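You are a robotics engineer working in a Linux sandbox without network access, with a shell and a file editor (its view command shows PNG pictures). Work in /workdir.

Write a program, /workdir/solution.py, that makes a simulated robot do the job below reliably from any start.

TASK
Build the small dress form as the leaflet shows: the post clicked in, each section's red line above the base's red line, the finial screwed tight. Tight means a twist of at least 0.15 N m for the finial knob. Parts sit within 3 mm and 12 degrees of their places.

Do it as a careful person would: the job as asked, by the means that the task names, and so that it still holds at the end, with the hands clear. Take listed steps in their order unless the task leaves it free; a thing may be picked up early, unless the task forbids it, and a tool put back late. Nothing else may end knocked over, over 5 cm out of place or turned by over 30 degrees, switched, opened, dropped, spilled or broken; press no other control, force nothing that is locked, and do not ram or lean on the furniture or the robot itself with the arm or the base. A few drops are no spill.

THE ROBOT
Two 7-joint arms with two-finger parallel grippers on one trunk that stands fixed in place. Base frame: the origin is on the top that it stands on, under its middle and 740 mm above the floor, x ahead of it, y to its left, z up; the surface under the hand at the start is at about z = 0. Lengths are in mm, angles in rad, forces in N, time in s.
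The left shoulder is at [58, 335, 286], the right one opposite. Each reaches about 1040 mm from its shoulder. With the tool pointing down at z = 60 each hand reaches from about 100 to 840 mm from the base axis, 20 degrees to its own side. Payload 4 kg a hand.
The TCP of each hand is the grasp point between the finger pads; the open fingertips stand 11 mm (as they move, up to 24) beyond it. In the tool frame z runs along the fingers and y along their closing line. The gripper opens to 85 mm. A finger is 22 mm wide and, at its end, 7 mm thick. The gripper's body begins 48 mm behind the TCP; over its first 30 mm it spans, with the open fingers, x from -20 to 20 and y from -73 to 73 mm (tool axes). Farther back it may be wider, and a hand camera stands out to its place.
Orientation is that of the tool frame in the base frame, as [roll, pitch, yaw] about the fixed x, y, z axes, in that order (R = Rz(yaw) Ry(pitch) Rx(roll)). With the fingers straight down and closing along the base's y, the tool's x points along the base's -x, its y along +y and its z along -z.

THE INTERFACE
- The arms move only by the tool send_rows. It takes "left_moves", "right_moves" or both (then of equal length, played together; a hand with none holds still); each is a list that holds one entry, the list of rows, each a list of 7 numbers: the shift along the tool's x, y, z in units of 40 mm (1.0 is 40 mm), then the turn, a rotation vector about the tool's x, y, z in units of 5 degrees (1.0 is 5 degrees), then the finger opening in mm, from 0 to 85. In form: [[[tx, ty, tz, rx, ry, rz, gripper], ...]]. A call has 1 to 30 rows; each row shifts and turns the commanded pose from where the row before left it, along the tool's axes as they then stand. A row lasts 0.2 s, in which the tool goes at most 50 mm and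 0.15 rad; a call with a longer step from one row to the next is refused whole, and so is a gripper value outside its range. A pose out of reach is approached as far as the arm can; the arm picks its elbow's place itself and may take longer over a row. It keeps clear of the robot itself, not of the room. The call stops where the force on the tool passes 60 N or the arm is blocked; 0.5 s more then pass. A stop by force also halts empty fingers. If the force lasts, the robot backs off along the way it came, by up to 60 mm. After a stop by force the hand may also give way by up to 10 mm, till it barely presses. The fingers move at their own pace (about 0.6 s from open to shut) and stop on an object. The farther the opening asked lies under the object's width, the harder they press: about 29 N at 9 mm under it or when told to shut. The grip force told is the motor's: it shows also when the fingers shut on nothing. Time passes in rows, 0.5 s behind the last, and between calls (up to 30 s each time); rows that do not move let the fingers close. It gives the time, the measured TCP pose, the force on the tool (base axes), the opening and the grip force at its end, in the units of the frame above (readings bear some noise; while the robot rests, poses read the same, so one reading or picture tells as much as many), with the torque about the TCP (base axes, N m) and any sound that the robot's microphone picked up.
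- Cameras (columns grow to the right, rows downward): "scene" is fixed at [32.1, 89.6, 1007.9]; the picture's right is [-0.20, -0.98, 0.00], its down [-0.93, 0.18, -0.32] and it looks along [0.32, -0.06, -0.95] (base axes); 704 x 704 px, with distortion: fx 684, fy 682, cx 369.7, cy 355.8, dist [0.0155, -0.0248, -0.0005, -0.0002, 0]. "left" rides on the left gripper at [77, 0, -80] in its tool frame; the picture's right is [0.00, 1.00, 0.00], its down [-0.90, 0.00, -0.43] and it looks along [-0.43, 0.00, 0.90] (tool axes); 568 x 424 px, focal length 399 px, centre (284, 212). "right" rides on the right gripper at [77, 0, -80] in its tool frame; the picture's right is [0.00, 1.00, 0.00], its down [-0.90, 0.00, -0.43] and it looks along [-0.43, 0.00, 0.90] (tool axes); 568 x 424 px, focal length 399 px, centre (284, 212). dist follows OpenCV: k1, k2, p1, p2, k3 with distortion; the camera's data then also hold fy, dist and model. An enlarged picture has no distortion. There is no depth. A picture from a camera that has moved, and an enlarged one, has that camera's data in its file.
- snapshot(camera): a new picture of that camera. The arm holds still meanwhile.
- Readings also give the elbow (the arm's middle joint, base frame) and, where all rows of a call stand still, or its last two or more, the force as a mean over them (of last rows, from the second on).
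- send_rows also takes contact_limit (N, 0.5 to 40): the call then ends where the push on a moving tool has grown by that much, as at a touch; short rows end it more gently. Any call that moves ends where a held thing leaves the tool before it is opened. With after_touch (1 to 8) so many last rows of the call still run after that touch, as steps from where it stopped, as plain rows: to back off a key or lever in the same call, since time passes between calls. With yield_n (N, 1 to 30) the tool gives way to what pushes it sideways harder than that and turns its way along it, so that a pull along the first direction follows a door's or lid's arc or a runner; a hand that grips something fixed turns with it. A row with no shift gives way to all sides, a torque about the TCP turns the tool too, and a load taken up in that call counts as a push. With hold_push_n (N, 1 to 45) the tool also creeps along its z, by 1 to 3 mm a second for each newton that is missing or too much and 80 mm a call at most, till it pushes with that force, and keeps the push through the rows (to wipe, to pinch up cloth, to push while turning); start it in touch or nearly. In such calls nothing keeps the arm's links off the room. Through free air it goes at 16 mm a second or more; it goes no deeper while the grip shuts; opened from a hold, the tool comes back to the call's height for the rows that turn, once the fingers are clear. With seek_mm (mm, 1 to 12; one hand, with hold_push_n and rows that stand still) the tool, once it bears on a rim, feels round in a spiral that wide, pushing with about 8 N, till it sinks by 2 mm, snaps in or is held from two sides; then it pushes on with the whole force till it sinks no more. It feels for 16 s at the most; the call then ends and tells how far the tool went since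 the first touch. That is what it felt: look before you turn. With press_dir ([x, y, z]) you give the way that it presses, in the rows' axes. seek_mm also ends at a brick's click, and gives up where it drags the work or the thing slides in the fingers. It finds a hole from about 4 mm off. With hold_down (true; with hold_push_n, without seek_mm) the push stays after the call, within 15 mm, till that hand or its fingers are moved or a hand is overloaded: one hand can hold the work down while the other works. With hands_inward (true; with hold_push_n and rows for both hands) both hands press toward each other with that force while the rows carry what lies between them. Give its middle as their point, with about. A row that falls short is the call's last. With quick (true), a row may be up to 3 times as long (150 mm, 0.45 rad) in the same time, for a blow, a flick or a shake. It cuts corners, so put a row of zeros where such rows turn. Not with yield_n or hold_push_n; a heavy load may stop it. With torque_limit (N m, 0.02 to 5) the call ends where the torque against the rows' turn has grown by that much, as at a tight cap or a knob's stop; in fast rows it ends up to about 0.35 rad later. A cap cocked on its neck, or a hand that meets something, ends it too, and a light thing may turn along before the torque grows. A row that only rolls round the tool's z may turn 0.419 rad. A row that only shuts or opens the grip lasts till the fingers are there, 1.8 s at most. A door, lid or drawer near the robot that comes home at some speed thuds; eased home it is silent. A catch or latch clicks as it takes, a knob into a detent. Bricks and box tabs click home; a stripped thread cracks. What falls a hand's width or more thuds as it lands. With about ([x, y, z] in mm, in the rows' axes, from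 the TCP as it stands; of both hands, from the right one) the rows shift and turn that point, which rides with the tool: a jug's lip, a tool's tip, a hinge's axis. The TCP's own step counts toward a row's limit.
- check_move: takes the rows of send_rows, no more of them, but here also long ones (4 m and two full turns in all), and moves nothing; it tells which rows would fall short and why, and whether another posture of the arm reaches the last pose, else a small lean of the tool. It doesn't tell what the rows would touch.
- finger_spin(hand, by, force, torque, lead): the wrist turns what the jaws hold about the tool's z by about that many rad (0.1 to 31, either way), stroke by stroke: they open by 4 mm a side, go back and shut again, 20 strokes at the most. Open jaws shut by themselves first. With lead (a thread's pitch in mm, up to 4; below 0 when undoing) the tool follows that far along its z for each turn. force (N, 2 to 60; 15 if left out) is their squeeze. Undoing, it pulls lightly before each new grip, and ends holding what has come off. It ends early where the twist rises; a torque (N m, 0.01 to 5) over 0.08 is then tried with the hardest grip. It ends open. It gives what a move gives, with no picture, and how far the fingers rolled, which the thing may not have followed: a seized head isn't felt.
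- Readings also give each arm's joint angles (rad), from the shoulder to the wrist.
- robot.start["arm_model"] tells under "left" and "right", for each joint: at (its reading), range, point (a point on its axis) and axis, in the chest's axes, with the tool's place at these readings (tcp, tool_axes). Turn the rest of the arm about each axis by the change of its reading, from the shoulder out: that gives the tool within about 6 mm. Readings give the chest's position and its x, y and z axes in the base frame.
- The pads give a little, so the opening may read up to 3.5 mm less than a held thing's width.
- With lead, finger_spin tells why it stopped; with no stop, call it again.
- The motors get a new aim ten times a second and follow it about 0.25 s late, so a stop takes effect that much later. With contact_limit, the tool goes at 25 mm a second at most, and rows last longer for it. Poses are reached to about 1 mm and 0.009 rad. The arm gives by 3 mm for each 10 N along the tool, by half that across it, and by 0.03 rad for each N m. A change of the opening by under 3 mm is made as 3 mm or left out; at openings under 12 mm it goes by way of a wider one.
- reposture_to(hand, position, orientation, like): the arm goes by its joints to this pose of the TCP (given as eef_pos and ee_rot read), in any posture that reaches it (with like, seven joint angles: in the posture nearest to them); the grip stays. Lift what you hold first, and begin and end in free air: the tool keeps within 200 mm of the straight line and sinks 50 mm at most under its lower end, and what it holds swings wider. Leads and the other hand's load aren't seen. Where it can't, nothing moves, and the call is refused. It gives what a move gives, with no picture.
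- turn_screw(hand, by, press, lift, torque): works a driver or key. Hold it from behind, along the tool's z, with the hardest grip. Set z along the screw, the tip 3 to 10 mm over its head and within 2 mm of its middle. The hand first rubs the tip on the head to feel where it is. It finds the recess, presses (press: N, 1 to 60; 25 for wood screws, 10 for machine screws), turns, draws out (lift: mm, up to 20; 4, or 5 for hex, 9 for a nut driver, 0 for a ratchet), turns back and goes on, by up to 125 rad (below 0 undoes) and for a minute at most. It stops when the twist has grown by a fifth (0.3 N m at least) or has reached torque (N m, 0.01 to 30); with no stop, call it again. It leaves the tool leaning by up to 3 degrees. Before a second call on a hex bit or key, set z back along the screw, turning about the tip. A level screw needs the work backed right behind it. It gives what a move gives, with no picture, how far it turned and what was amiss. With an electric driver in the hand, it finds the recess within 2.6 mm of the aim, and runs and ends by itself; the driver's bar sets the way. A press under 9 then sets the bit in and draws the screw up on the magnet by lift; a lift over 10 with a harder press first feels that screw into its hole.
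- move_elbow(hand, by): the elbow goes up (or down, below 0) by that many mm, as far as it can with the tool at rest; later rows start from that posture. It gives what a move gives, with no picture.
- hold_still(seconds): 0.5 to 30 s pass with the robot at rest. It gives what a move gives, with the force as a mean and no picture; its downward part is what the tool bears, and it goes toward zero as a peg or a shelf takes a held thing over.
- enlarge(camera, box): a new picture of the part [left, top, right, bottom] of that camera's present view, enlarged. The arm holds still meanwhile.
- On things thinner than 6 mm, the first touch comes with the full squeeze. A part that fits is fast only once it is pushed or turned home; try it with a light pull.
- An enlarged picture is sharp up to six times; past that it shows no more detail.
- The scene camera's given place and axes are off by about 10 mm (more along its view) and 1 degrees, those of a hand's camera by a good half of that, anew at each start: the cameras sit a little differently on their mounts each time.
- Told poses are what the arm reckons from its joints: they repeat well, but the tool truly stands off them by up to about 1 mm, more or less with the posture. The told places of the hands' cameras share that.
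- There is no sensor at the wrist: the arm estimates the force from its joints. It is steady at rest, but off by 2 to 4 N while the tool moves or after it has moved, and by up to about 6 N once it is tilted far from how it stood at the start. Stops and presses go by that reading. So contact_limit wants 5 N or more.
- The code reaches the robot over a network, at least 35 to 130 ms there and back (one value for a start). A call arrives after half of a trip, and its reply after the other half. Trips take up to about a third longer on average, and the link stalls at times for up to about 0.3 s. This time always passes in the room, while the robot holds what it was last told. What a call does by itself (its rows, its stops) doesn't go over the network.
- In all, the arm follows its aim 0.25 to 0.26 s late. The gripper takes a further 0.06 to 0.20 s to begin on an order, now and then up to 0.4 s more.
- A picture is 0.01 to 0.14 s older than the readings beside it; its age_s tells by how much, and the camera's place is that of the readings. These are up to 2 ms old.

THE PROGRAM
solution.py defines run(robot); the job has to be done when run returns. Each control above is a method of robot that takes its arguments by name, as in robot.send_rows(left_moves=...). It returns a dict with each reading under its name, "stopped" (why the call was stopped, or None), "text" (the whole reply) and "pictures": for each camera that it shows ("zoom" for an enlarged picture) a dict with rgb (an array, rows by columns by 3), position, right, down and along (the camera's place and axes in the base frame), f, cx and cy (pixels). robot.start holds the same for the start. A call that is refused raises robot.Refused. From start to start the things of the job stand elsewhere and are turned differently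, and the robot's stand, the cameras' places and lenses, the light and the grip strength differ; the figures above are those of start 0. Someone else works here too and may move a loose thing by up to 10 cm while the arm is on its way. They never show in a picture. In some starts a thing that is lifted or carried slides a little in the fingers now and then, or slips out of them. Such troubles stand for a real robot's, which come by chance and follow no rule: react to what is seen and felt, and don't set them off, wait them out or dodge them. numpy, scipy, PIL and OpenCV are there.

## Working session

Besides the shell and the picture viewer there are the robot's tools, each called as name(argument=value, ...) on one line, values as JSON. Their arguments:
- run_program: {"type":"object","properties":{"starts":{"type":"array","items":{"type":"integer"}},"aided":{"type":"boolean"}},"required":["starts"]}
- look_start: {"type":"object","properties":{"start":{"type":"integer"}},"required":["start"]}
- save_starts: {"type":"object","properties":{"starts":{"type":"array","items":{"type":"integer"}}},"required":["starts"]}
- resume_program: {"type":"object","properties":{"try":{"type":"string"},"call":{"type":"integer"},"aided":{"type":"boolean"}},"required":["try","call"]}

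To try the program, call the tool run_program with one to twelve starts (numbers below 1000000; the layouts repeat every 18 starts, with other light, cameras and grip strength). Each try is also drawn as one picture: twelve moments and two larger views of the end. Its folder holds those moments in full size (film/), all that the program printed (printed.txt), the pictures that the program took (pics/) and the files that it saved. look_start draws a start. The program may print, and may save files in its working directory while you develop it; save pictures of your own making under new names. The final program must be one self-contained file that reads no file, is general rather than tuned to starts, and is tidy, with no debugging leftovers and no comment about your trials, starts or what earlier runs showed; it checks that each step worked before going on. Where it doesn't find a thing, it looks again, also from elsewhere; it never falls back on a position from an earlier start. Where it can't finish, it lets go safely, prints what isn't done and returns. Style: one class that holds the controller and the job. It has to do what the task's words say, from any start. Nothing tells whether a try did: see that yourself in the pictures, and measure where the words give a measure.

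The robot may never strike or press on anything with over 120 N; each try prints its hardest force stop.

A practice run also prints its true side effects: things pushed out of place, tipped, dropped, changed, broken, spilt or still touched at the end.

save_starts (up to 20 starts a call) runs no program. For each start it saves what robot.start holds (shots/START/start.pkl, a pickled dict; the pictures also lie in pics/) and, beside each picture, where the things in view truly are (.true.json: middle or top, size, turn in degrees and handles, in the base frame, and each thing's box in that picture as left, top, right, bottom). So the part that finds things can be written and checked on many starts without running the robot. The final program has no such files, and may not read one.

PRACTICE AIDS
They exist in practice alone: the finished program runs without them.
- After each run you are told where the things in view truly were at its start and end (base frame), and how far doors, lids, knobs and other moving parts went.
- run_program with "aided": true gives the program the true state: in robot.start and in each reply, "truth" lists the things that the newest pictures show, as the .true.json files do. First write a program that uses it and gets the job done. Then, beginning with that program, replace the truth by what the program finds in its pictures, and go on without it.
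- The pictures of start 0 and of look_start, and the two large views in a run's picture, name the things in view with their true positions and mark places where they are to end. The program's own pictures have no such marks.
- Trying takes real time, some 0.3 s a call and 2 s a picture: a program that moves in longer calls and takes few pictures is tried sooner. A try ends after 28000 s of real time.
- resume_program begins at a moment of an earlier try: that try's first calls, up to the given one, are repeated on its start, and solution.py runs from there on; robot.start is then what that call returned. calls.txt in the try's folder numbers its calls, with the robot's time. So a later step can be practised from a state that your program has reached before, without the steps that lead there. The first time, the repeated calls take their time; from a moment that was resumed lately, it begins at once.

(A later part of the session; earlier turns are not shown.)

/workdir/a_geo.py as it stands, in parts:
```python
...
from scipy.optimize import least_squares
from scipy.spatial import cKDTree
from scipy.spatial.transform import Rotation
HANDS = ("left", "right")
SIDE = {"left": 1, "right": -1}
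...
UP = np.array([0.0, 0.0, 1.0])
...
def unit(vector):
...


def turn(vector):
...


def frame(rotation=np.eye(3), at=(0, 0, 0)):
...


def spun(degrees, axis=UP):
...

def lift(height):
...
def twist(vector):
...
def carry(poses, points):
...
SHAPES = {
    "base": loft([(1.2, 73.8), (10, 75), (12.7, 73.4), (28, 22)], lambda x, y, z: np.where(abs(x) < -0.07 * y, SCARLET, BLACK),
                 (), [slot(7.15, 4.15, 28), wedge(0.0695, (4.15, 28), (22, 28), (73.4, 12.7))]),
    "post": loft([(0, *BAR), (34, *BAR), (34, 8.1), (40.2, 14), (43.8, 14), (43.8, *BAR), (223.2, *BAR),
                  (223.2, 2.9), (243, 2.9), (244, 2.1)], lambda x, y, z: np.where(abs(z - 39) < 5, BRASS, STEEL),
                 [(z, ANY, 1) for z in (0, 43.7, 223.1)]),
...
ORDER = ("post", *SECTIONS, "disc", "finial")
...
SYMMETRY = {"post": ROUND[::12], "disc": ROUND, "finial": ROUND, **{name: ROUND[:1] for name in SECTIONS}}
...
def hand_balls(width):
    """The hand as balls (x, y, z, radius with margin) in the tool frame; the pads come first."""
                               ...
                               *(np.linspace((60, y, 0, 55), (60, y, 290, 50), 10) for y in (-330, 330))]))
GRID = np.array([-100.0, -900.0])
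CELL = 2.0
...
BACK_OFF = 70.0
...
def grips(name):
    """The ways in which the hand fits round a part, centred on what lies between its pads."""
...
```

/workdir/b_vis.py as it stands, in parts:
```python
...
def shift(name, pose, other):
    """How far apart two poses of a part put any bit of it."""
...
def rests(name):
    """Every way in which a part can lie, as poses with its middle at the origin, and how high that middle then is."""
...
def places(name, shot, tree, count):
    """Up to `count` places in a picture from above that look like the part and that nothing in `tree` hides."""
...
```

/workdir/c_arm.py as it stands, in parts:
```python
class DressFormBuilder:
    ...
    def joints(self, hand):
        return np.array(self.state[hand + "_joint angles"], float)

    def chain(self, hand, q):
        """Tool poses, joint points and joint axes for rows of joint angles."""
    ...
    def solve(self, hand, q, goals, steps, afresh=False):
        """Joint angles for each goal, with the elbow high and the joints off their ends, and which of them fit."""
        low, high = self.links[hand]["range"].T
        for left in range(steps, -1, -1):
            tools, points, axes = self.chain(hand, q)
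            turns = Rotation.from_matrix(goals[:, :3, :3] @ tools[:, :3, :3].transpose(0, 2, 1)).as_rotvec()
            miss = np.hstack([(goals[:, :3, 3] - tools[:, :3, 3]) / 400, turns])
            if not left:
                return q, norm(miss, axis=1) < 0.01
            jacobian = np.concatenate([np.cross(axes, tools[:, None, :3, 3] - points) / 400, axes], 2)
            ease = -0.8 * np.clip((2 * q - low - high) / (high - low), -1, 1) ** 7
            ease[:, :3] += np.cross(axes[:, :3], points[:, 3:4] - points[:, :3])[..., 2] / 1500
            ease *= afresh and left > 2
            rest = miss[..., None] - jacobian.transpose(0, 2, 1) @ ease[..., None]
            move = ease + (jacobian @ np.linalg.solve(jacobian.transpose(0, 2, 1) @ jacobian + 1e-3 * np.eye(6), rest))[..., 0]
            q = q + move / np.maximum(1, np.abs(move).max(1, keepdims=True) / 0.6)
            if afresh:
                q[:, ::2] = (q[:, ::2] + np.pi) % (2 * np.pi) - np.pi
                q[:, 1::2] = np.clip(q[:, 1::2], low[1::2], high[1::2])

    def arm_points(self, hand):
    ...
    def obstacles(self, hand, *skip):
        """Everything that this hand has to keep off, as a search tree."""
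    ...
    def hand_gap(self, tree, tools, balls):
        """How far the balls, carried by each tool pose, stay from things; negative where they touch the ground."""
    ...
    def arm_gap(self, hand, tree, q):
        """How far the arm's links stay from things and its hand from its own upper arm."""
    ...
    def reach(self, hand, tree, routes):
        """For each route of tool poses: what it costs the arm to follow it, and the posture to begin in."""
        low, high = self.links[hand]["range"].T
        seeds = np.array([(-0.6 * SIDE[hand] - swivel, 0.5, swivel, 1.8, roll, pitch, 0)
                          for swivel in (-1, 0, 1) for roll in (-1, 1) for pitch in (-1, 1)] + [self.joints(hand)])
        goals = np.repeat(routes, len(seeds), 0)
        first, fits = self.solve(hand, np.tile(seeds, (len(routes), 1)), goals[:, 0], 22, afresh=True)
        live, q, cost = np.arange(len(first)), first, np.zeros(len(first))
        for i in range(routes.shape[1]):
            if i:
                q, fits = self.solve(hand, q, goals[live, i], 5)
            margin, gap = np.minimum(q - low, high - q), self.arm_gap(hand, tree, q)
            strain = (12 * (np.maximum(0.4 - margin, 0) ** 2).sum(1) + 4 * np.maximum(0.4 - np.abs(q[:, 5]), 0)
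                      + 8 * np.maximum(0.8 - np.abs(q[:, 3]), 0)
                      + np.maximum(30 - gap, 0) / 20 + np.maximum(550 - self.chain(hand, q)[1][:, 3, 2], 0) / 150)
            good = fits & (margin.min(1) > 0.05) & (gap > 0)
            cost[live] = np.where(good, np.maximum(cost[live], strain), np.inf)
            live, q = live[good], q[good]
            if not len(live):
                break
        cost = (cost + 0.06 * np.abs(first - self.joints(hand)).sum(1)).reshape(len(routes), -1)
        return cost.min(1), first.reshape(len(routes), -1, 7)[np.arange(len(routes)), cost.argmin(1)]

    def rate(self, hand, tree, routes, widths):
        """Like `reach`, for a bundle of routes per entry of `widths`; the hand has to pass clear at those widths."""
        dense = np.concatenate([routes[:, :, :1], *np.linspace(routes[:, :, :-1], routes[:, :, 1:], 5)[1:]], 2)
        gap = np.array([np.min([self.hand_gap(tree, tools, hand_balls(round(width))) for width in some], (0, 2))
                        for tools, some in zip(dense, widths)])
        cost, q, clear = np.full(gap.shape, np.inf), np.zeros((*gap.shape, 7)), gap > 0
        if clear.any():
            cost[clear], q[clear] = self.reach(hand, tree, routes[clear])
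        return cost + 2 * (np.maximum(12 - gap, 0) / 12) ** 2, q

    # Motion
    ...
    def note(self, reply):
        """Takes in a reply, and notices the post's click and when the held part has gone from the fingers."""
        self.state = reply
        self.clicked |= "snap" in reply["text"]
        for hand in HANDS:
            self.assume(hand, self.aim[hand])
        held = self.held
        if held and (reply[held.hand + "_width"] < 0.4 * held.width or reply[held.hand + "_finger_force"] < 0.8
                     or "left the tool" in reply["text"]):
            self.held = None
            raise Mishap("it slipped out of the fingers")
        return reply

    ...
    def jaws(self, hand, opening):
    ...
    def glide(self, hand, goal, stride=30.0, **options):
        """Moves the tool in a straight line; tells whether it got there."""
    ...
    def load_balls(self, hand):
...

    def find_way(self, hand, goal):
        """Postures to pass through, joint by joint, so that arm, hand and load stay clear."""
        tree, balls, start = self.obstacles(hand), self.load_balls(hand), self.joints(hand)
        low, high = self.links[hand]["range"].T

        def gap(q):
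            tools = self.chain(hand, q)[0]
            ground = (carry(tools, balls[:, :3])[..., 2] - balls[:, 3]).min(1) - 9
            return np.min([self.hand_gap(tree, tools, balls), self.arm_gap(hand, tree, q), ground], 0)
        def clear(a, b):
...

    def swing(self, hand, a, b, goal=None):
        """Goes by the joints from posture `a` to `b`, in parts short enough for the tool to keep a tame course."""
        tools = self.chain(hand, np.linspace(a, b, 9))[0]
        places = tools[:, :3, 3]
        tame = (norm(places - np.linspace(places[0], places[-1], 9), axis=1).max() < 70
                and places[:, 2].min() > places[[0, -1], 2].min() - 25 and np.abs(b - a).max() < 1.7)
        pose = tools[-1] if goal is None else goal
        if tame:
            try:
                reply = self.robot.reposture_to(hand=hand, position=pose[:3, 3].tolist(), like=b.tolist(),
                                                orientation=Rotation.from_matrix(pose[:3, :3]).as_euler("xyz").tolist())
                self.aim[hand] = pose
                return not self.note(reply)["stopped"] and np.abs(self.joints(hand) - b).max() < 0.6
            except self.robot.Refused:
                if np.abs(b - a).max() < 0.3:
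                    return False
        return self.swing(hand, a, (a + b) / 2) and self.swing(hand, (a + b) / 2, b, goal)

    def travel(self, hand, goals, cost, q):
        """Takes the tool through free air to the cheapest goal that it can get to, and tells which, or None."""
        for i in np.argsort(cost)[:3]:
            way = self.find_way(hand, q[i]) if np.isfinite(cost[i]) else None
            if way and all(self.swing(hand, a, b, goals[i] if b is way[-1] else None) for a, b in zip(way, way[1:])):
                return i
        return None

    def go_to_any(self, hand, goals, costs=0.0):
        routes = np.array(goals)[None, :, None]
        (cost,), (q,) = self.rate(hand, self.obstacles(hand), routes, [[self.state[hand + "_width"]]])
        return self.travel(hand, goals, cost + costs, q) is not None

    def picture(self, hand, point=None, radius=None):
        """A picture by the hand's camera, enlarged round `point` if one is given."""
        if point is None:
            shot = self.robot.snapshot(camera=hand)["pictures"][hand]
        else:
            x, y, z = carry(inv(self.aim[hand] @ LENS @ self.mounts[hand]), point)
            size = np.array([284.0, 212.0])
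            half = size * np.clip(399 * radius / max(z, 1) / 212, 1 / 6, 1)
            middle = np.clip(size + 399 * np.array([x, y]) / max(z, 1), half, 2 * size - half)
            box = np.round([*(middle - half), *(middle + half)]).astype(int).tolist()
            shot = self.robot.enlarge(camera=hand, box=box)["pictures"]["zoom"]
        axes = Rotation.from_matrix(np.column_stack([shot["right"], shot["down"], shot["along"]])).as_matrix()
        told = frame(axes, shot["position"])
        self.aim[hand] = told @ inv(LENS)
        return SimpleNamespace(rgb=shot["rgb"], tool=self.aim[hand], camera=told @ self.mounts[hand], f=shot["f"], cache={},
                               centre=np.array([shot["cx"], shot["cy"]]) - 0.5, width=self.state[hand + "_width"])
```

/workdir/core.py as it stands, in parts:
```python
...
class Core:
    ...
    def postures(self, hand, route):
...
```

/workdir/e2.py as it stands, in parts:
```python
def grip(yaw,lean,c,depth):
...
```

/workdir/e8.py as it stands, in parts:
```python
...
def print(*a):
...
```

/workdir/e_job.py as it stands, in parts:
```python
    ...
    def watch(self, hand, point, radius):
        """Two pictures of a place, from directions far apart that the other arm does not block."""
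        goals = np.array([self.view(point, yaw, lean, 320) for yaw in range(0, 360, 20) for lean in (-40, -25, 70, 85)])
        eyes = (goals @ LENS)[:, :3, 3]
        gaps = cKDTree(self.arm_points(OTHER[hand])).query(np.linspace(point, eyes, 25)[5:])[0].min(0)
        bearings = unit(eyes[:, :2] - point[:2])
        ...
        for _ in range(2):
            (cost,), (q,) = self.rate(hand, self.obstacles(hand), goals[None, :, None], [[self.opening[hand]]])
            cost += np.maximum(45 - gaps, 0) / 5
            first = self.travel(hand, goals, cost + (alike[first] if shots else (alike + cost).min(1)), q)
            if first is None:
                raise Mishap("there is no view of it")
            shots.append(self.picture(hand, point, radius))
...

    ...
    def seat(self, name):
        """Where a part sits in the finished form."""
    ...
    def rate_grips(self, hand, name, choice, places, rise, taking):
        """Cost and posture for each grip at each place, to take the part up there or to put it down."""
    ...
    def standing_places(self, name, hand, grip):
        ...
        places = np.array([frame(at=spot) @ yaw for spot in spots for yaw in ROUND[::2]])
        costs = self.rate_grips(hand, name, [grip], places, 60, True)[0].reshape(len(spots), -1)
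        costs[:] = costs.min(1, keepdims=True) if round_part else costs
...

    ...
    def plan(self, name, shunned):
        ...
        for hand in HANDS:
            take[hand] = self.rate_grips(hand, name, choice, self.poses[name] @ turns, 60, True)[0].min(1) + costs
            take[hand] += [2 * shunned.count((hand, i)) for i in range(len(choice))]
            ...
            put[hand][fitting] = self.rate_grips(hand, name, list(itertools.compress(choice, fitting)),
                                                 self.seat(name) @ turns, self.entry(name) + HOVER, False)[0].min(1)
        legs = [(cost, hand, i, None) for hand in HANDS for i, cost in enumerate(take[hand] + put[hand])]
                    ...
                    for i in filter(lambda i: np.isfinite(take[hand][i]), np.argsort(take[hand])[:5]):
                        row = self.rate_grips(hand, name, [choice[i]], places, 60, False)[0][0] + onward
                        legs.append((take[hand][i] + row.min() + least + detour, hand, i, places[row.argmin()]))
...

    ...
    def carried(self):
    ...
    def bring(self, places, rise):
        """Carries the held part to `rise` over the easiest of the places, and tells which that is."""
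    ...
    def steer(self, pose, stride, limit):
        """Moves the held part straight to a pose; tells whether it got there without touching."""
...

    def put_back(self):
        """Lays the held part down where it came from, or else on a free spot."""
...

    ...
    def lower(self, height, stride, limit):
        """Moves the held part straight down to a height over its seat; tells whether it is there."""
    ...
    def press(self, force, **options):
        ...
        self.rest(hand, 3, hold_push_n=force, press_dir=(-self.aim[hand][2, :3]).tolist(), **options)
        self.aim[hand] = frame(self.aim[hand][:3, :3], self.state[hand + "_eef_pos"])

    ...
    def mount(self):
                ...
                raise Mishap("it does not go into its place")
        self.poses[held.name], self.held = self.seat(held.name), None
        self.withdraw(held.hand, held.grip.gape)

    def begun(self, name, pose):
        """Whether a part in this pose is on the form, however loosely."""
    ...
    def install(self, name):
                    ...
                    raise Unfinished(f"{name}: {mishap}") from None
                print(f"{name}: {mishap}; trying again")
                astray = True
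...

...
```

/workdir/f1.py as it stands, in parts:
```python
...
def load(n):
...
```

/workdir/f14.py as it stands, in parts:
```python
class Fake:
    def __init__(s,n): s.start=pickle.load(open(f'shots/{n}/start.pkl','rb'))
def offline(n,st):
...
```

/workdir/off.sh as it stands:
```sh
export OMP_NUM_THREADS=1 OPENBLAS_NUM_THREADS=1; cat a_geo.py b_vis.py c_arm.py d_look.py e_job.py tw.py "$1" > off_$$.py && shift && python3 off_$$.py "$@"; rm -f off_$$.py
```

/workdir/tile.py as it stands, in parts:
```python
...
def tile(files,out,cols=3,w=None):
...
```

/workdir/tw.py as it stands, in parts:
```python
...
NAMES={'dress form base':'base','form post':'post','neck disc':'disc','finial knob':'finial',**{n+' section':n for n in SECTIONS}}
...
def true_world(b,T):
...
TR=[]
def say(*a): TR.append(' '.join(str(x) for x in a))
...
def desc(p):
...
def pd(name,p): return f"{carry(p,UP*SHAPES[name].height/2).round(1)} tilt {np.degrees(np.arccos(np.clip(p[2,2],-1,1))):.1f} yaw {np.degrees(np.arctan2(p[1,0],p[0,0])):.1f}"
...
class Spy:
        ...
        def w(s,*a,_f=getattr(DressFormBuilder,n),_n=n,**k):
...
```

```bash
cd /workdir && cat > f17.py <<'EOF'
import json,glob
def truth(n):
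    T={}
    for f in glob.glob(f'shots/{n}/pics/*.true.json')+glob.glob(f'shots/{n}/*.true.json'):
        j=json.load(open(f)); j=j if isinstance(j,list) else j.get('things',j)
        for t in j: T[t['name']]=t
    return T
if __name__=='__main__':
  for n in range(18):
    T=truth(n); print(n,' '.join(f"{NAMES[k][:4]}({t['centre'][0]:.0f},{t['centre'][1]:.0f},y{t['yaw']:.0f},t{t['tilt']:.0f})" for k,t in T.items() if k in NAMES))
  print([ (k,t.get('centre'),t.get('size')) for k,t in T.items() if k not in NAMES])
EOF
sh off.sh f17.py
```

```text
0 base(397,10,y89,t0) hip(248,357,y27,t13) wais(417,219,y-106,t0) bust(292,233,y61,t0) shou(490,341,y113,t12) disc(276,-205,y70,t0) post(407,-278,y-1,t90) fini(332,-269,y151,t93)
1 base(320,-50,y-94,t0) hip(194,261,y128,t0) wais(453,209,y-98,t0) bust(191,141,y-112,t0) shou(393,322,y122,t12) disc(304,-376,y-88,t0) post(360,-335,y0,t90) fini(240,-379,y68,t79)
2 base(392,-39,y100,t0) hip(232,346,y146,t0) wais(444,200,y62,t0) bust(242,214,y-137,t0) shou(417,325,y-112,t0) disc(309,-418,y29,t0) post(403,-295,y6,t90) fini(272,-297,y-18,t93)
3 base(221,-95,y166,t0) hip(214,281,y-2,t0) wais(316,118,y-99,t0) bust(201,90,y-25,t0) shou(351,247,y17,t0) disc(212,-306,y145,t0) post(275,-344,y1,t90)
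4 base(356,-33,y-102,t0) hip(203,288,y80,t0) wais(369,165,y-99,t0) bust(194,169,y-178,t14) shou(402,292,y-7,t0) disc(218,-180,y-25,t0) post(321,-329,y-10,t90) fini(452,-384,y23,t93)
5 base(198,-42,y-164,t0) hip(228,337,y61,t0) wais(289,147,y-50,t0) bust(182,150,y75,t0) shou(376,286,y-153,t11) disc(171,-382,y93,t25) post(328,-333,y-6,t90) fini(198,-320,y26,t80)
6 base(370,59,y-98,t0) hip(304,314,y-101,t0) wais(402,251,y24,t0) bust(210,267,y-114,t13) shou(462,372,y4,t11) disc(452,-65,y-66,t27) post(411,-199,y9,t90) fini(289,-325,y85,t93)
7 base(319,8,y-97,t0) hip(333,249,y84,t0) wais(426,203,y98,t15) bust(166,201,y-19,t9) shou(340,358,y97,t0) disc(299,-209,y-74,t0) post(347,-240,y0,t90)
8 base(215,55,y165,t0) hip(187,439,y-38,t0) wais(332,260,y20,t0) bust(200,261,y-29,t0) shou(410,388,y141,t0) disc(218,-160,y-104,t0) post(297,-190,y0,t90) fini(158,-173,y-118,t93)
9 base(317,-36,y66,t0) hip(298,323,y49,t0) wais(455,166,y-75,t0) bust(259,199,y172,t14) shou(516,298,y83,t13) disc(284,-214,y-65,t0) post(425,-297,y1,t90) fini(349,-391,y94,t93)
10 base(405,-90,y-94,t0) hip(237,234,y40,t0) wais(403,173,y5,t0) bust(252,144,y-171,t0) shou(441,278,y-178,t0) disc(259,-249,y-21,t0) post(385,-370,y-3,t90) fini(566,-430,y-13,t93)
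11 base(351,-42,y-11,t0) hip(253,334,y-136,t0) wais(302,178,y-135,t0) bust(197,178,y80,t17) shou(457,262,y-105,t14) disc(220,-388,y72,t0) post(330,-331,y-19,t90) fini(235,-248,y58,t93)
12 base(310,-34,y12,t0) hip(197,297,y5,t0) wais(373,175,y178,t0) bust(323,313,y74,t0) shou(436,305,y33,t9) disc(271,-417,y112,t0) post(326,-314,y-2,t90) fini(221,-202,y-95,t93)
13 base(255,12,y-104,t0) hip(256,220,y70,t0) wais(351,213,y172,t0) bust(124,204,y66,t12) shou(338,383,y-143,t0) disc(163,-277,y-153,t0) post(293,-249,y-3,t90) fini(342,-205,y-68,t93)
14 base(353,-133,y-17,t0) hip(427,158,y17,t0) wais(269,115,y-170,t0) bust(319,210,y166,t0) shou(459,252,y-173,t13) post(390,-387,y3,t90)
15 base(342,-41,y-89,t0) hip(175,272,y133,t11) wais(400,167,y79,t0) bust(168,161,y-17,t10) shou(373,314,y141,t0) disc(206,-159,y171,t0) post(320,-301,y-5,t90) fini(200,-361,y-37,t93)
16 base(366,-93,y-6,t0) hip(208,254,y48,t12) wais(376,157,y-52,t0) bust(247,100,y40,t0) shou(433,287,y27,t0) disc(253,-321,y48,t0) post(385,-358,y3,t90) fini(435,-356,y-99,t93)
17 base(279,-25,y-91,t0) wais(358,153,y-113,t0) bust(172,184,y-50,t10) shou(396,292,y-92,t0) disc(262,-291,y-16,t0) post(341,-287,y-1,t90) fini(275,-400,y21,t93)
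[('torso parts board', [314.0, 229.0, 5.0], [270.0, 220.0, 9.0]), ('dress form leaflet', [559.0, -56.0, 133.0], [420.0, 193.0, 265.0]), ('post parts board', [296.0, -287.0, 14.0], [280.0, 200.0, 27.0]), ('blue sample shorts', [299.0, 493.0, 31.0], None)]
```

View /workdir/start0/pics/000_scene.png

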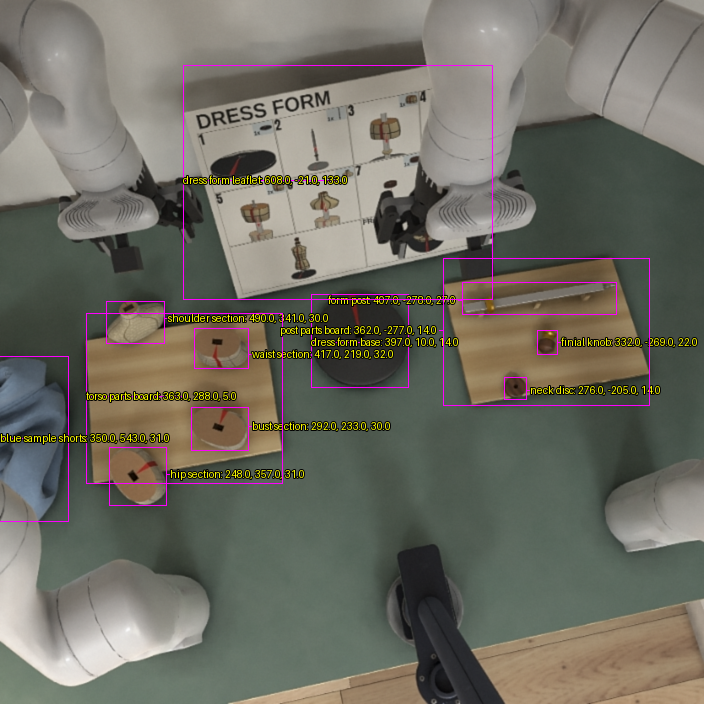

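```bash
cd /workdir && mkdir -p bak30 && cp a_geo.py b_vis.py c_arm.py d_look.py e_job.py tw.py e8.py bak30/ && python3 - <<'EOF'
import re
s=open('c_arm.py').read()
s=s.replace('''            if afresh:
                q[:, ::2] = (q[:, ::2] + np.pi) % (2 * np.pi) - np.pi
''','''            if afresh:
                q[q[:, 1] < -0.2, :3] = q[q[:, 1] < -0.2, :3] * [1, -1, 1] + [np.pi, 0, np.pi]
                q[:, ::2] = (q[:, ::2] + np.pi) % (2 * np.pi) - np.pi
''')
s=s.replace('''"""For each route of tool poses: what it costs the arm to follow it, and the posture to begin in."""''','''"""For each route of tool poses: what it costs the arm to follow it from several postures, and those postures."""''')
s=s.replace('''        seeds = np.array([(-0.6 * SIDE[hand] - swivel, 0.5, swivel, 1.8, roll, pitch, 0)
                          for swivel in (-1, 0, 1) for roll in (-1, 1) for pitch in (-1, 1)] + [self.joints(hand)])
''','''        seeds = np.vstack([SEEDS - [0.6 * SIDE[hand], 0, 0, 0, 0, 0, 0], self.joints(hand)])
''')
s=s.replace('''        cost = (cost + 0.06 * np.abs(first - self.joints(hand)).sum(1)).reshape(len(routes), -1)
        return cost.min(1), first.reshape(len(routes), -1, 7)[np.arange(len(routes)), cost.argmin(1)]
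''','''        cost += 0.06 * np.abs(first - self.joints(hand)).sum(1)
        return cost.reshape(len(routes), -1), first.reshape(len(routes), -1, 7)
''')
s=s.replace('''        cost, q, clear = np.full(gap.shape, np.inf), np.zeros((*gap.shape, 7)), gap > 0
        if clear.any():
            cost[clear], q[clear] = self.reach(hand, tree, routes[clear])
        return cost + 2 * (np.maximum(12 - gap, 0) / 12) ** 2, q
''','''        size, clear = (*gap.shape, len(SEEDS) + 1), gap > 0
        cost, q = np.full(size, np.inf), np.zeros((*size, 7))
        if clear.any():
            cost[clear], q[clear] = self.reach(hand, tree, routes[clear])
        return cost + 2 * (np.maximum(12 - gap[..., None], 0) / 12) ** 2, q
''')
a=s.index('    def find_way'); b=s.index('    def swing')
s=s[:a]+'''    def find_way(self, hand, goals, costs):
        """Picks a goal posture and the postures to pass on the way, so that arm, hand and load stay clear.

        It searches a random roadmap for the cheapest way, and tests only the links that such a way uses.
        """
        tree, balls, rng = self.obstacles(hand), self.load_balls(hand), np.random.default_rng(0)
        low, high = self.links[hand]["range"].T

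        def gap(q):
            tools = self.chain(hand, q)[0]
            ground = (carry(tools, balls[:, :3])[..., 2] - balls[:, 3]).min(1) - 9
            return np.min([self.hand_gap(tree, tools, balls), self.arm_gap(hand, tree, q), ground], 0)

        @functools.cache
        def barred(a, b, stride):
            q = np.linspace(nodes[a], nodes[b], 3 + int(np.abs(nodes[b] - nodes[a]).sum() / stride))
            need = np.min([np.minimum(25, room[i] - 3 + 12 * np.abs(q - nodes[i]).sum(1)) for i in (a, b)], 0)
            return (gap(q) <= need).any()

        ends = np.vstack([self.joints(hand), goals])
        tools = self.chain(hand, ends)[0]
        aside = np.vstack([*(lift(height) @ tools for height in (40, 100, 170, 260)), tools @ lift(-80)])
        near, fits = self.solve(hand, np.tile(ends, (5, 1)), aside, 8)
        far = rng.normal(rng.choice(goals, 400) / 2 + ends[0] / 2, np.linspace(0.1, 1.2, 400)[:, None]).clip(low + 0.1, high - 0.1)
        nodes = np.vstack([ends, near[fits & ((low < near) & (near < high)).all(1)], far])
        room = gap(nodes)
        keep = room > np.repeat([-np.inf, 0, 30], [len(ends), len(nodes) - len(ends) - len(far), len(far)])
        nodes, room = nodes[keep], room[keep]
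        lengths = np.abs(nodes[:, None] - nodes).sum(2) + 0.3
        for _ in range(1000):
            distances, before = dijkstra(lengths, indices=0, return_predecessors=True)
            way = [1 + np.argmin(costs + distances[1:len(ends)] / 10)]
            if before[way[0]] < 0:
                break
            while way[0]:
                way.insert(0, before[way[0]])
            link = next((link for stride in (0.4, 0.06) for link in zip(way, way[1:]) if barred(*link, stride)), None)
            if link is None:
                return way[-1] - 1, list(nodes[way])
            lengths[:, link[1]] += 0.02
            lengths[link] = np.inf
        return None, None

'''+s[b:]
a=s.index('    def travel'); b=s.index('    def picture')
s=s[:a]+'''    def travel(self, hand, goals, cost, q):
        """Takes the tool through free air to the cheapest goal that it can get to, and tells which, or None."""
        order = []
        for i, k in zip(*np.unravel_index(np.argsort(cost, None)[:np.isfinite(cost).sum()], cost.shape)):
            if len(order) < 36 and all(np.abs(q[i, k] - q[other]).sum() > 0.5 for other in order):
                order.append((i, k))
        for _ in range(3):
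            some = tuple(np.transpose(order[:12]))
            best, way = self.find_way(hand, q[some], cost[some]) if order else (None, None)
            if way is None:
                del order[:12]
                continue
            i = order.pop(best)[0]
            if all(self.swing(hand, a, b, goals[i] if b is way[-1] else None) for a, b in zip(way, way[1:])):
                return i
        return None

    def rate_poses(self, hand, goals):
        routes = np.array(goals)[None, :, None]
        (cost,), (q,) = self.rate(hand, self.obstacles(hand), routes, [[self.state[hand + "_width"]]])
        return cost, q

    def go_to_any(self, hand, goals, costs=0.0):
        cost, q = self.rate_poses(hand, goals)
        return self.travel(hand, goals, cost + np.reshape(costs, (-1, 1)), q) is not None

'''+s[b:]
open('c_arm.py','w').write(s)
s=open('a_geo.py').read()
s=s.replace('from scipy.spatial import cKDTree','from scipy.sparse.csgraph import dijkstra\nfrom scipy.spatial import cKDTree')
s=s.replace('GRID = np.array','''SEEDS = np.array([(-swivel, 0.5, swivel, 1.8, roll, pitch, 0) for swivel in (-1, 0, 1) for roll in (-1, 1) for pitch in (-1, 1)])
GRID = np.array''')
open('a_geo.py','w').write(s)
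s=open('e_job.py').read()
s=s.replace('''            (cost,), (q,) = self.rate(hand, self.obstacles(hand), goals[None, :, None], [[self.opening[hand]]])
            cost += np.maximum(45 - gaps, 0) / 5
            first = self.travel(hand, goals, cost + (alike[first] if shots else (alike + cost).min(1)), q)
''','''            cost, q = self.rate_poses(hand, goals)
            cost += np.maximum(45 - gaps[:, None], 0) / 5
            first = self.travel(hand, goals, cost + (alike[first] if shots else (alike + cost.min(1)).min(1))[:, None], q)
''')
s=s.replace('''costs = self.rate_grips(hand, name, [grip], places, 60, True)[0].reshape(len(spots), -1)''','''costs = self.rate_grips(hand, name, [grip], places, 60, True)[0].min(2).reshape(len(spots), -1)''')
s=s.replace('''60, True)[0].min(1) + costs''','''60, True)[0].min((1, 2)) + costs''')
s=s.replace('''HOVER, False)[0].min(1)''','''HOVER, False)[0].min((1, 2))''')
s=s.replace('''places, 60, False)[0][0] + onward''','''places, 60, False)[0][0].min(1) + onward''')
open('e_job.py','w').write(s)
EOF
cat > ksim.py <<'EOF'
import json,glob,sys
def truth(n):
    T={}
    for f in glob.glob(f'shots/{n}/pics/*.true.json'):
        j=json.load(open(f)); j=j if isinstance(j,list) else j.get('things',j)
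        for t in j: T[t['name']]=t
    return T
class Ref(Exception): pass
class KRobot:
    Refused=Ref
    def __init__(s,n):
        s.start=pickle.load(open(f'shots/{n}/start.pkl','rb')); s.q={h:np.array(s.start[h+'_joint angles']) for h in HANDS}; s.w={h:85. for h in HANDS}; s.f={h:0 for h in HANDS}; s.n=0; s.t=0; s.short=0; s.path=0
    def tool(s,h): return s.b.chain(h,s.q[h][None])[0][0]
    def reply(s,stopped=None,text=''):
        r=dict(stopped=stopped,text=text,time_s=0); s.n+=1
        for h in HANDS:
            t=s.tool(h); r.update({h+'_eef_pos':t[:3,3],h+'_ee_rot':Rotation.from_matrix(t[:3,:3]).as_euler('xyz'),h+'_joint angles':s.q[h],h+'_width':s.w[h],h+'_finger_force':20,h+'_force':0})
        return r
    def reposture_to(s,hand,position,like,orientation):
        q,ok=s.b.solve(hand,np.array([like]),frame(Rotation.from_euler('xyz',orientation).as_matrix(),position)[None],8)
        if not ok[0]: raise Ref()
        s.path+=np.abs(q[0]-s.q[hand]).sum(); s.q[hand]=q[0]; return s.reply()
    def send_rows(s,**k):
        h='left' if 'left_moves' in k else 'right'; rows=k[h+'_moves'][0]; t=s.tool(h); lo,hi=s.b.links[h]['range'].T
        for r in rows:
            t=t@twist(np.r_[np.array(r[:3])*40,np.radians(r[3:6])*5])
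            if any(r[:6]):
                q,ok=s.b.solve(h,s.q[h][None],t[None],5)
                if not ok[0] or (q<lo).any() or (q>hi).any(): s.short+=1; say('   SHORT',q[0]); return s.reply('short')
                s.q[h]=q[0]
            s.w[h]=max(r[6],s.f[h]) if r[6]<s.f[h]+10 else r[6]
            if r[6]>s.f[h]+10: s.f[h]=0
        return s.reply()
class K(DressFormBuilder):
    def picture(s,hand,point=None,radius=None): return None
    def measure(s,name,pose,shots,doubt,covers=()):
        if s.held: return s.carried(),.8
        t=s.world[name]; t=min(t@SYMMETRY[name],key=lambda p:shift(name,p,pose))
        return (t,.8) if shift(name,t,pose)<10 else (pose,.1)
    def take(s,hand,name,grip):
        s.robot.f[hand]=grip.width-2; super().take(hand,name,grip); s.legs+=1
        a=s.rng.normal(size=6)*[1,.5,1,.01,.03,.01]; s.held.pose=frame(at=(0,0,15))@twist(a)@frame(at=(0,0,-15))@s.held.pose
    def release(s):
        n,p=s.held.name,s.carried(); turns,hs=rests(n); c=carry(p,SHAPES[n].middle)
        up=turns[:,2,:3]; k=(up@(p@SYMMETRY[n])[:,2,:3].T).max(1).argmax()
        if p[2,2]>.7 and n!='post': k=up[:,2].argmax()
        p=max(p@SYMMETRY[n],key=lambda p:p[2,:3]@up[k]); v=p[:3,:3]@up[k]; R=turn(unit(np.cross(v,UP))*np.arccos(np.clip(v[2],-1,1)))
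        fl=s.floor[tuple(((c[:2]-GRID)/CELL).astype(int))]
        s.world[n]=frame(at=(*c[:2],fl+hs[k]))@frame(R@p[:3,:3])@frame(at=-SHAPES[n].middle); super().release()
    def search(s,wanted,near=None):
        for n in wanted:
            if n!='base': s.poses[n]=s.world[n]
    def down(s):
        ok=s.lower(0,5,5); s.clicked=s.tight=True
        if ok: s.world[s.held.name]=s.seat(s.held.name)
        return ok
    click_post=thread=screw=down
    def plan(s,name,sh):
        t0=time.process_time(); r=super().plan(name,sh); say('  plan',name,r[0],desc(grips(name)[r[1]].pose),None if r[2] is None else pd(name,r[2]),'cpu',round(time.process_time()-t0)); return r
    def find_way(s,h,g,c):
        t0=time.process_time(); r=super().find_way(h,g,c); dt=time.process_time()-t0
        if dt>2 or r[0] is None or len(r[1])>3: say('    way',sys._getframe(2).f_code.co_name,len(g),r[0],r[1] and len(r[1]),round(dt,1))
        return r
fit=lambda name,pose,*a,**k:(pose,.8)
_print=print; MS=[]
def print(*a): say('PRINT',*a); MS.append(a[0].replace('; trying again',''))
def world(n,seed=0):
    r=KRobot(n); b=K(r); r.b=b; b.rng=np.random.default_rng(seed*100+n); b.legs=0; b.state=r.reply(); b.aim={h:r.tool(h) for h in HANDS}
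    T=truth(n); true_world(b,T); b.sightings[0]=1
    pb=frame(at=[*T['post parts board']['centre'][:2],0])
    for name in ORDER:
        if name not in b.poses: b.poses[name]=drop(b,name,pb[:3,3] if name in('disc','finial') else T['torso parts board']['centre'],120)
        else:
            p=b.poses[name]; c=p[:3,3]
    cradle=carry(b.poses['post'],list(itertools.product((-14,0,14),[0],(35,122,200)))); b.room=np.vstack([b.room,cradle[cradle[:,2]>22],cradle[cradle[:,2]>22]-10*UP])
    return r,b
def drop(b,name,near,spread,rest=None):
    turns,hs=rests(name); tree=b.obstacles('left',name)
    while True:
        k=b.rng.integers(len(hs)) if rest is None else rest; xy=np.array(near[:2])+b.rng.uniform(-spread,spread,2)
        if not(80<xy[0]<640): continue
        p=frame(at=(*xy,hs[k]+b.floor[tuple(((xy-GRID)/CELL).astype(int))]))@spun(b.rng.uniform(0,360))@turns[k]; pts=carry(p,SHAPES[name].skin)
        if tree.query(pts)[0].min()>8 and norm(pts[:,:2]-b.poses['base'][:2,3],axis=1).min()>76 and pts[:,0].max()<b.room[b.room[:,2]>900,0].max()-10: return p
def go(r,b,names,tag):
    TR.clear(); MS.clear(); t0=time.process_time(); b.world=dict(b.poses); res='ok'
    try:
        for name in names: b.install(name)
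    except Unfinished as e: res='FAIL '+str(e)
    _print(tag,res,'legs',b.legs,'calls',r.n,'path',round(r.path),'short',r.short,'cpu',round(time.process_time()-t0),MS,flush=True)
    open(f'v/k_{tag.split()[0]}.txt','w').write('\n'.join(TR)+'\n')
EOF
cat > g1.py <<'EOF'
exec(open('ksim.py').read())
for n in map(int,sys.argv[1:]):
    r,b=world(n); go(r,b,ORDER,str(n))
EOF
(sh off.sh g1.py 5 1 > v/a.txt 2>&1 & sh off.sh g1.py 3 0 > v/b.txt 2>&1; wait); cat v/a.txt v/b.txt; cat v/k_5.txt v/k_3.txt
```

```text
5 FAIL post: the fingers did not close on it legs 0 calls 83 path 107 short 0 cpu 37 ['post: the fingers did not close on it', 'post: the fingers did not close on it', 'post: the fingers did not close on it', 'post: the fingers did not close on it']
1 FAIL post: the fingers did not close on it legs 0 calls 89 path 119 short 0 cpu 40 ['post: the fingers did not close on it', 'post: the fingers did not close on it', 'post: the fingers did not close on it', 'post: the fingers did not close on it']
3 FAIL post: the fingers did not close on it legs 0 calls 90 path 116 short 0 cpu 34 ['post: the fingers did not close on it', 'post: the fingers did not close on it', 'post: the fingers did not close on it', 'post: the fingers did not close on it']
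0 FAIL post: the fingers did not close on it legs 0 calls 85 path 126 short 0 cpu 41 ['post: the fingers did not close on it', 'post: the fingers did not close on it', 'post: the fingers did not close on it', 'post: the fingers did not close on it']
  plan post right y90 L-35 [ 0.  7. 91.] None cpu 7
PRINT post: the fingers did not close on it; trying again
  plan post right y90 L-45 [ 0.  9. 89.] None cpu 6
PRINT post: the fingers did not close on it; trying again
  plan post right y90 L-45 [  0.   9. 169.] None cpu 7
PRINT post: the fingers did not close on it; trying again
  plan post right y90 L-35 [  0.   7. 171.] None cpu 6
PRINT post: the fingers did not close on it; trying again
  plan post right y90 L-35 [ 0.  7. 91.] None cpu 6
  plan post right y90 L-45 [ 0.  9. 89.] None cpu 6
PRINT post: the fingers did not close on it; trying again
  plan post right y90 L-45 [  0.   9. 169.] None cpu 6
PRINT post: the fingers did not close on it; trying again
  plan post right y90 L-35 [ 0.  7. 91.] None cpu 6
PRINT post: the fingers did not close on it; trying again
  plan post right y90 L-55 [ 0. 11. 87.] None cpu 6
PRINT post: the fingers did not close on it; trying again
  plan post right y90 L-55 [  0.  11. 167.] None cpu 6
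```

```bash
cd /workdir && python3 - <<'EOF'
s=open('ksim.py').read()
s=s.replace("""            s.w[h]=max(r[6],s.f[h]) if r[6]<s.f[h]+10 else r[6]
            if r[6]>s.f[h]+10: s.f[h]=0
""","""            s.w[h]=max(r[6],s.f[h])
""")
open('ksim.py','w').write(s)
EOF
(sh off.sh g1.py 5 1 > v/a.txt 2>&1 & sh off.sh g1.py 3 0 > v/b.txt 2>&1; wait); cat v/a.txt v/b.txt; cat v/k_5.txt v/k_3.txt
```

```text
5 FAIL disc: no hand can get at it legs 5 calls 207 path 299 short 3 cpu 74 ['disc: no hand can get at it', 'disc: no hand can get at it', 'disc: no hand can get at it', 'disc: no hand can get at it']
1 FAIL the finial would not go on legs 30 calls 650 path 636 short 0 cpu 483 []
3 FAIL the finial would not go on legs 32 calls 723 path 678 short 0 cpu 282 ['hip: the way on is barred']
0 FAIL hip: no hand can get at it legs 2 calls 109 path 179 short 3 cpu 39 ['hip: the way on is barred', 'hip: no hand can get at it', 'hip: no hand can get at it', 'hip: no hand can get at it', 'hip: no hand can get at it']
  plan post right y90 L-35 [ 0.  7. 91.] None cpu 6
  plan hip right y180 L-38 [-8.  2. 29.] None cpu 2
    way watch 12 0 5 0.2
  plan waist left y0 L-38 [ 8. -1. 29.] None cpu 3
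  plan bust right y0 L20 [-16.  -3.  29.] None cpu 3
  plan shoulder left y0 L0 [ 0.  0. 60.] None cpu 1
PRINT disc: no hand can get at it; trying again
PRINT disc: no hand can get at it; trying again
   SHORT [-0.73 -0.09 -0.08  1.16 -0.01  2.07  1.7 ]
PRINT disc: no hand can get at it; trying again
   SHORT [-0.73 -0.09 -0.08  1.16 -0.01  2.07  1.7 ]
PRINT disc: no hand can get at it; trying again
   SHORT [-0.73 -0.09 -0.08  1.16 -0.01  2.07  1.7 ]
  plan post right y90 L-45 [ 0.  9. 89.] None cpu 6
    way watch 12 1 4 2.2
    way watch 12 0 5 0.3
    way go_to_any 12 0 5 3.9
  plan hip left y0 L-30 [16.  2. 29.] None cpu 2
PRINT hip: the way on is barred; trying again
  plan hip left y0 L-30 [ 0.  2. 29.] [300.  364.   22.5] tilt 0.0 yaw 60.0 cpu 5
  plan hip right y180 L-45 [-8.  2. 29.] None cpu 3
  plan waist left y0 L-30 [16. -1. 29.] None cpu 3
  plan bust right y180 L-38 [-0. -3. 29.] None cpu 3
    way take 3 0 3 3.0
  plan shoulder left y0 L0 [ 0.  0. 60.] None cpu 1
  plan disc left y0 L0 [ 0.  0. 26.] None cpu 7
  plan finial right y0 L-45 [13.  0. 34.] [ 364. -436.   17.] tilt 0.0 yaw -120.0 cpu 10
  plan finial right y0 L-45 [13.  0. 34.] [ 364. -436.   17.] tilt 0.0 yaw -120.0 cpu 9
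  plan finial right y0 L-45 [13.  0. 34.] [ 364. -436.   17.] tilt 0.0 yaw -120.0 cpu 7
  plan finial right y0 L-45 [13.  0. 34.] [ 364. -436.   17.] tilt 0.0 yaw -120.0 cpu 9
  plan finial right y0 L-45 [13.  0. 34.] [ 364. -436.   17.] tilt 0.0 yaw -120.0 cpu 10
  plan finial right y0 L-45 [13.  0. 34.] [ 364. -436.   17.] tilt 0.0 yaw -120.0 cpu 9
  plan finial right y0 L-45 [13.  0. 34.] [ 364. -436.   17.] tilt 0.0 yaw -120.0 cpu 10
  plan finial right y0 L-45 [13.  0. 34.] [ 364. -436.   17.] tilt 0.0 yaw -120.0 cpu 8
  plan finial right y0 L-45 [13.  0. 34.] [ 364. -436.   17.] tilt 0.0 yaw -120.0 cpu 7
  plan finial right y0 L-45 [13.  0. 34.] [ 364. -436.   17.] tilt 0.0 yaw -120.0 cpu 8
  plan finial right y0 L-45 [13.  0. 34.] [ 364. -436.   17.] tilt 0.0 yaw -120.0 cpu 8
  plan finial right y0 L-45 [13.  0. 34.] [ 364. -436.   17.] tilt 0.0 yaw -120.0 cpu 7
  plan finial right y0 L-45 [13.  0. 34.] [ 364. -436.   17.] tilt 0.0 yaw -120.0 cpu 8
  plan finial right y0 L-45 [13.  0. 34.] [ 364. -436.   17.] tilt 0.0 yaw -120.0 cpu 9
  plan finial right y0 L-45 [13.  0. 34.] [ 364. -436.   17.] tilt 0.0 yaw -120.0 cpu 7
  plan finial right y0 L-45 [13.  0. 34.] [ 364. -436.   17.] tilt 0.0 yaw -120.0 cpu 9
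  plan finial right y0 L-45 [13.  0. 34.] [ 364. -436.   17.] tilt 0.0 yaw -120.0 cpu 9
  plan finial right y0 L-45 [13.  0. 34.] [ 364. -436.   17.] tilt 0.0 yaw -120.0 cpu 9
  plan finial right y0 L-45 [13.  0. 34.] [ 364. -436.   17.] tilt 0.0 yaw -120.0 cpu 8
  plan finial right y0 L-45 [13.  0. 34.] [ 364. -436.   17.] tilt 0.0 yaw -120.0 cpu 7
  plan finial right y0 L-45 [13.  0. 34.] [ 364. -436.   17.] tilt 0.0 yaw -120.0 cpu 7
  plan finial right y0 L-45 [13.  0. 34.] [ 364. -436.   17.] tilt 0.0 yaw -120.0 cpu 7
  plan finial right y0 L-45 [13.  0. 34.] [ 364. -436.   17.] tilt 0.0 yaw -120.0 cpu 10
  plan finial right y0 L-45 [13.  0. 34.] [ 364. -436.   17.] tilt 0.0 yaw -120.0 cpu 8
```

```bash
cd /workdir && python3 - <<'EOF'
s=open('ksim.py').read()
s=s.replace("""            p=b.poses[name]; c=p[:3,3]
""","""            p=b.poses[name]; pts=carry(p,SHAPES[name].skin)
            if name!='post': b.poses[name]=lift(np.max(b.floor[tuple(((pts[:,:2]-GRID)/CELL).astype(int).T)]-pts[:,2]))@p
""")
s=s.replace("""    def find_way(s,h""","""    def bring(s,places,rise):
        try: return super().bring(places,rise)
        except Mishap:
            held=s.held; h=held.hand; tree=s.obstacles(h,held.name)
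            for tag,pose in (('nominal',held.grip.pose),('actual',inv(held.pose))):
                tool=places[0]@pose; route=np.array([lift(rise)@tool,lift(rise/2)@tool,tool,tool@lift(-BACK_OFF)])
                c,q=s.reach(h,tree,route[None]); say('   ',tag,'gaps',s.hand_gap(tree,route,hand_balls(round(held.grip.gape))),'reach',c.min(),q[0,c.argmin()],[s.reach(h,tree,t[None,None])[0].min().round(2) for t in route])
            raise
    def find_way(s,h""")
open('ksim.py','w').write(s)
s=open('e_job.py').read()
a=s.index('    def release'); b=s.index('    def put_back')
s=s[:a]+'''    def release(self, pose):
        """Lets go of the held part, which is taken to be in this pose."""
        held = self.held
        self.poses[held.name], self.held = pose, None
        self.withdraw(held.hand, held.grip.gape)

    def withdraw(self, hand, gape):
        """Opens the fingers and backs them off what is near, unless that leads toward something."""
        self.jaws(hand, gape)
        tools = self.aim[hand] @ np.array([lift(0), lift(-BACK_OFF)])
        before, after = self.hand_gap(self.obstacles(hand), tools, hand_balls(round(gape)))
        if after > min(before, 0):
            self.glide(hand, tools[1], 12)

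    def set_down(self, place):
        """Lowers the held part onto a place on the table or a board, and lets go."""
        if self.steer(lift(5) @ place, 5, 8):
            self.steer(lift(-5) @ place, 0.8, 5)
        self.release(place)

'''+s[b:]
s=s.replace('''        self.poses[held.name], self.held = self.seat(held.name), None
        self.withdraw(held.hand, held.grip.gape)
''','''        self.held = held
        self.release(self.seat(held.name))
''')
open('e_job.py','w').write(s)
s=open('ksim.py').read()
s=s.replace("""    def release(s):
        n,p=s.held.name,s.carried();""","""    def release(s,pose):
        if s.begun(s.held.name,pose): return super().release(pose)
        n,p=s.held.name,s.carried();""").replace("super().release()","super().release(pose)")
open('ksim.py','w').write(s)
EOF
cat > g2.py <<'EOF'
exec(open('ksim.py').read())
for n in map(int,sys.argv[1:]):
    r,b=world(n); go(r,b,ORDER[:2],str(n))
EOF
(sh off.sh g2.py 3 > v/a.txt 2>&1 & sh off.sh g2.py 0 > v/b.txt 2>&1; wait); cat v/a.txt v/b.txt; cat v/k_0.txt v/k_3.txt
```

```text
3 ok legs 4 calls 134 path 161 short 0 cpu 26 ['hip: the way on is barred']
0 FAIL hip: no hand can get at it legs 2 calls 109 path 179 short 3 cpu 33 ['hip: the way on is barred', 'hip: no hand can get at it', 'hip: no hand can get at it', 'hip: no hand can get at it', 'hip: no hand can get at it']
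  plan post right y90 L-45 [ 0.  9. 89.] None cpu 6
    way bring 8 0 4 0.6
  plan hip left y0 L-30 [16.  2. 29.] None cpu 2
    nominal gaps [44.   19.57  0.15 37.41] reach 0.24161988698599213 [ 0.36  0.2  -0.06  1.79 -0.56  1.01 -1.7 ] [np.float64(0.21), np.float64(0.2), np.float64(0.19), np.float64(0.18)]
    actual gaps [44.   17.67 -3.12 33.25] reach 0.21502137536857036 [ 0.38  0.21 -0.05  1.77 -0.54  1.03 -1.73] [np.float64(0.22), np.float64(0.2), np.float64(0.2), np.float64(0.18)]
PRINT hip: the way on is barred; trying again
PRINT hip: no hand can get at it; trying again
PRINT hip: no hand can get at it; trying again
   SHORT [-0.58 -0.1   0.05  1.16  0.01  2.07  0.63]
PRINT hip: no hand can get at it; trying again
   SHORT [-0.58 -0.1   0.05  1.16  0.01  2.07  0.63]
PRINT hip: no hand can get at it; trying again
   SHORT [-0.58 -0.1   0.05  1.16  0.01  2.07  0.63]
  plan post right y90 L-45 [ 0.  9. 89.] None cpu 5
    way watch 12 1 4 2.0
    way watch 12 0 5 0.3
    way go_to_any 12 0 5 3.1
  plan hip left y0 L-30 [16.  2. 29.] None cpu 2
    nominal gaps [44.   19.57  0.15 31.71] reach 0.4916693767884054 [ 1.07  0.3  -0.66  1.73  0.76  1.22  1.39] [np.float64(0.29), np.float64(0.25), np.float64(0.24), np.float64(0.44)]
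    actual gaps [44.   18.14 -3.57 32.23] reach 0.29095452039881625 [ 1.03  0.3  -0.69  1.72  0.73  1.21  1.43] [np.float64(0.29), np.float64(0.25), np.float64(0.25), np.float64(0.24)]
PRINT hip: the way on is barred; trying again
  plan hip left y0 L-30 [ 0.  2. 29.] [300.  364.   22.5] tilt 0.0 yaw 60.0 cpu 4
  plan hip right y180 L-45 [-8.  2. 29.] None cpu 2
```

```bash
cd /workdir && for s in 0 3; do grep -v "rec \|fit .* locate" runs/030_start$s/trace.txt | grep -B9 -A12 "PRINT bust: it slipped" | cut -c1-200; echo; done; grep -l "left the tool" runs/*/trace.txt; grep -h "jaws" runs/030_start[03]/trace.txt | tr '\n' ';'
```

```text
  plan left y0 L-38 [ 0. -3. 29.] w 54.6 None
[221 t470] take left bust .
    fit 27 take bust 2 0.77 [-2.28 -0.34 -0.14 -0.63 -0.27 -1.3 ] [289.1 233.1  30.1] tilt 0.1 yaw 60.5
    fit 28 take bust 4 0.78 [-0.05 -0.01 -0.02 -0.01  0.03 -0.02] [289.1 233.2  30.2] tilt 0.0 yaw 60.5
    jaws 0 49.5 27.2
    jaws 49.0 51.9 6.4
    fit 29 check_hold bust 1 0.85 [-2.06 -0.52  0.96 -0.08  1.47 -0.16] [288.8 231.4  91.2] tilt 1.5 yaw 60.4
[237 t490] bring . 130.2
     ! 238 494.6 reposture_to ['heard: thud', 'stopped (left hand): the held thing left the tool; the commanded pose is now the measured one']
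PRINT bust: it slipped out of the fingers; trying again
[238 t495] recover bust
[240 t497] search ['base'] [398.   9.   0.]
[240 t497] survey [398.   9.] 0 ['base']
   -> survey ['base']
[243 t501] locate bust
[256 t526] search ['bust'] [368.   8. 515.]
[256 t526] survey [368.   8.] 0 ['bust', 'shoulder']
   -> survey ['bust', 'shoulder']
  plan left y0 L-38 [ 8. -3. 29.] w 54.5 None
[275 t564] take left bust .
    fit 42 take bust 2 0.79 [-1.58 -0.4   0.88 -0.5  -0.21 -0.26] [415.  140.1  28.3] tilt 12.7 yaw 68.5
    fit 43 take bust 4 0.79 [-0.08  0.   -0.04  0.    0.06 -0.06] [415.1 140.2  28.4] tilt 12.7 yaw 68.5

TRUE waist [([222.0, -95.0, 122.0], 165.0, 0)] want [220.  -95.3 121.3] tilt 0.0 yaw 166.4
[495 t1085] install bust
  plan right y180 L-38 [-0. -3. 29.] w 54.6 None
[497 t1090] take right bust .
    fit 55 take bust 2 0.67 [ 1.31 -2.65 -1.62  0.25 -0.77  0.55] [202.   90.3  28.7] tilt 0.7 yaw -24.9
    fit 56 take bust 4 0.70 [-0.7  -0.07  0.35  0.    0.25  0.  ] [200.7  91.2  29.7] tilt 0.2 yaw -24.9
    jaws 0 50.0 22.0
    jaws 49.5 52.0 7.7
     ! 514 1117.2 send_rows ['stopped in row 6 (right hand): the held thing left the tool; the commanded pose is now the measured one']
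PRINT bust: it slipped out of the fingers; trying again
[514 t1117] recover bust
[516 t1120] search ['base'] [220. -95.   0.]
[516 t1120] survey [260. -95.] 0 ['base']
   -> survey ['base']
[520 t1127] locate bust
[532 t1152] search ['bust'] [230. -96. 515.]
[532 t1152] survey [260. -96.] 0 ['bust', 'shoulder']
   -> survey ['shoulder']
[541 t1169] survey [260. -96.] 90.0 ['bust', 'shoulder']
   -> survey ['bust']
  plan right y180 L-38 [-8. -3. 29.] w 54.5 None
[559 t1217] take right bust .

runs/028_start2/trace.txt
runs/030_start0/trace.txt
runs/030_start3/trace.txt
    jaws 0 14.1 29.0;    jaws 0 50.4 27.6;    jaws 49.9 52.8 6.4;    jaws 0 42.0 26.5;    jaws 41.5 44.4 5.8;    jaws 0 49.5 27.2;    jaws 49.0 51.9 6.4;    jaws 0 49.5 27.7;    jaws 49.0 51.9 7.3;    jaws 0 22.9 28.5;    jaws 22.4 25.3 5.9;    jaws 0 31.7 28.7;    jaws 0 26.8 28.9;    jaws 0 26.4 29.0;    jaws 0 14.0 22.7;    jaws 0 14.0 22.6;    jaws 0 14.0 22.9;    jaws 0 50.8 22.6;    jaws 50.3 52.8 8.1;    jaws 0 41.2 22.3;    jaws 40.7 43.2 6.2;    jaws 0 50.0 22.0;    jaws 49.5 52.0 7.7;    jaws 0 50.5 21.8;    jaws 50.0 52.5 7.2;    jaws 0 23.2 22.7;    jaws 22.7 25.2 7.2;    jaws 0 32.0 22.8;    jaws 0 26.8 23.0;    jaws 0 26.8 22.8;    jaws 0 26.8 22.8;
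```

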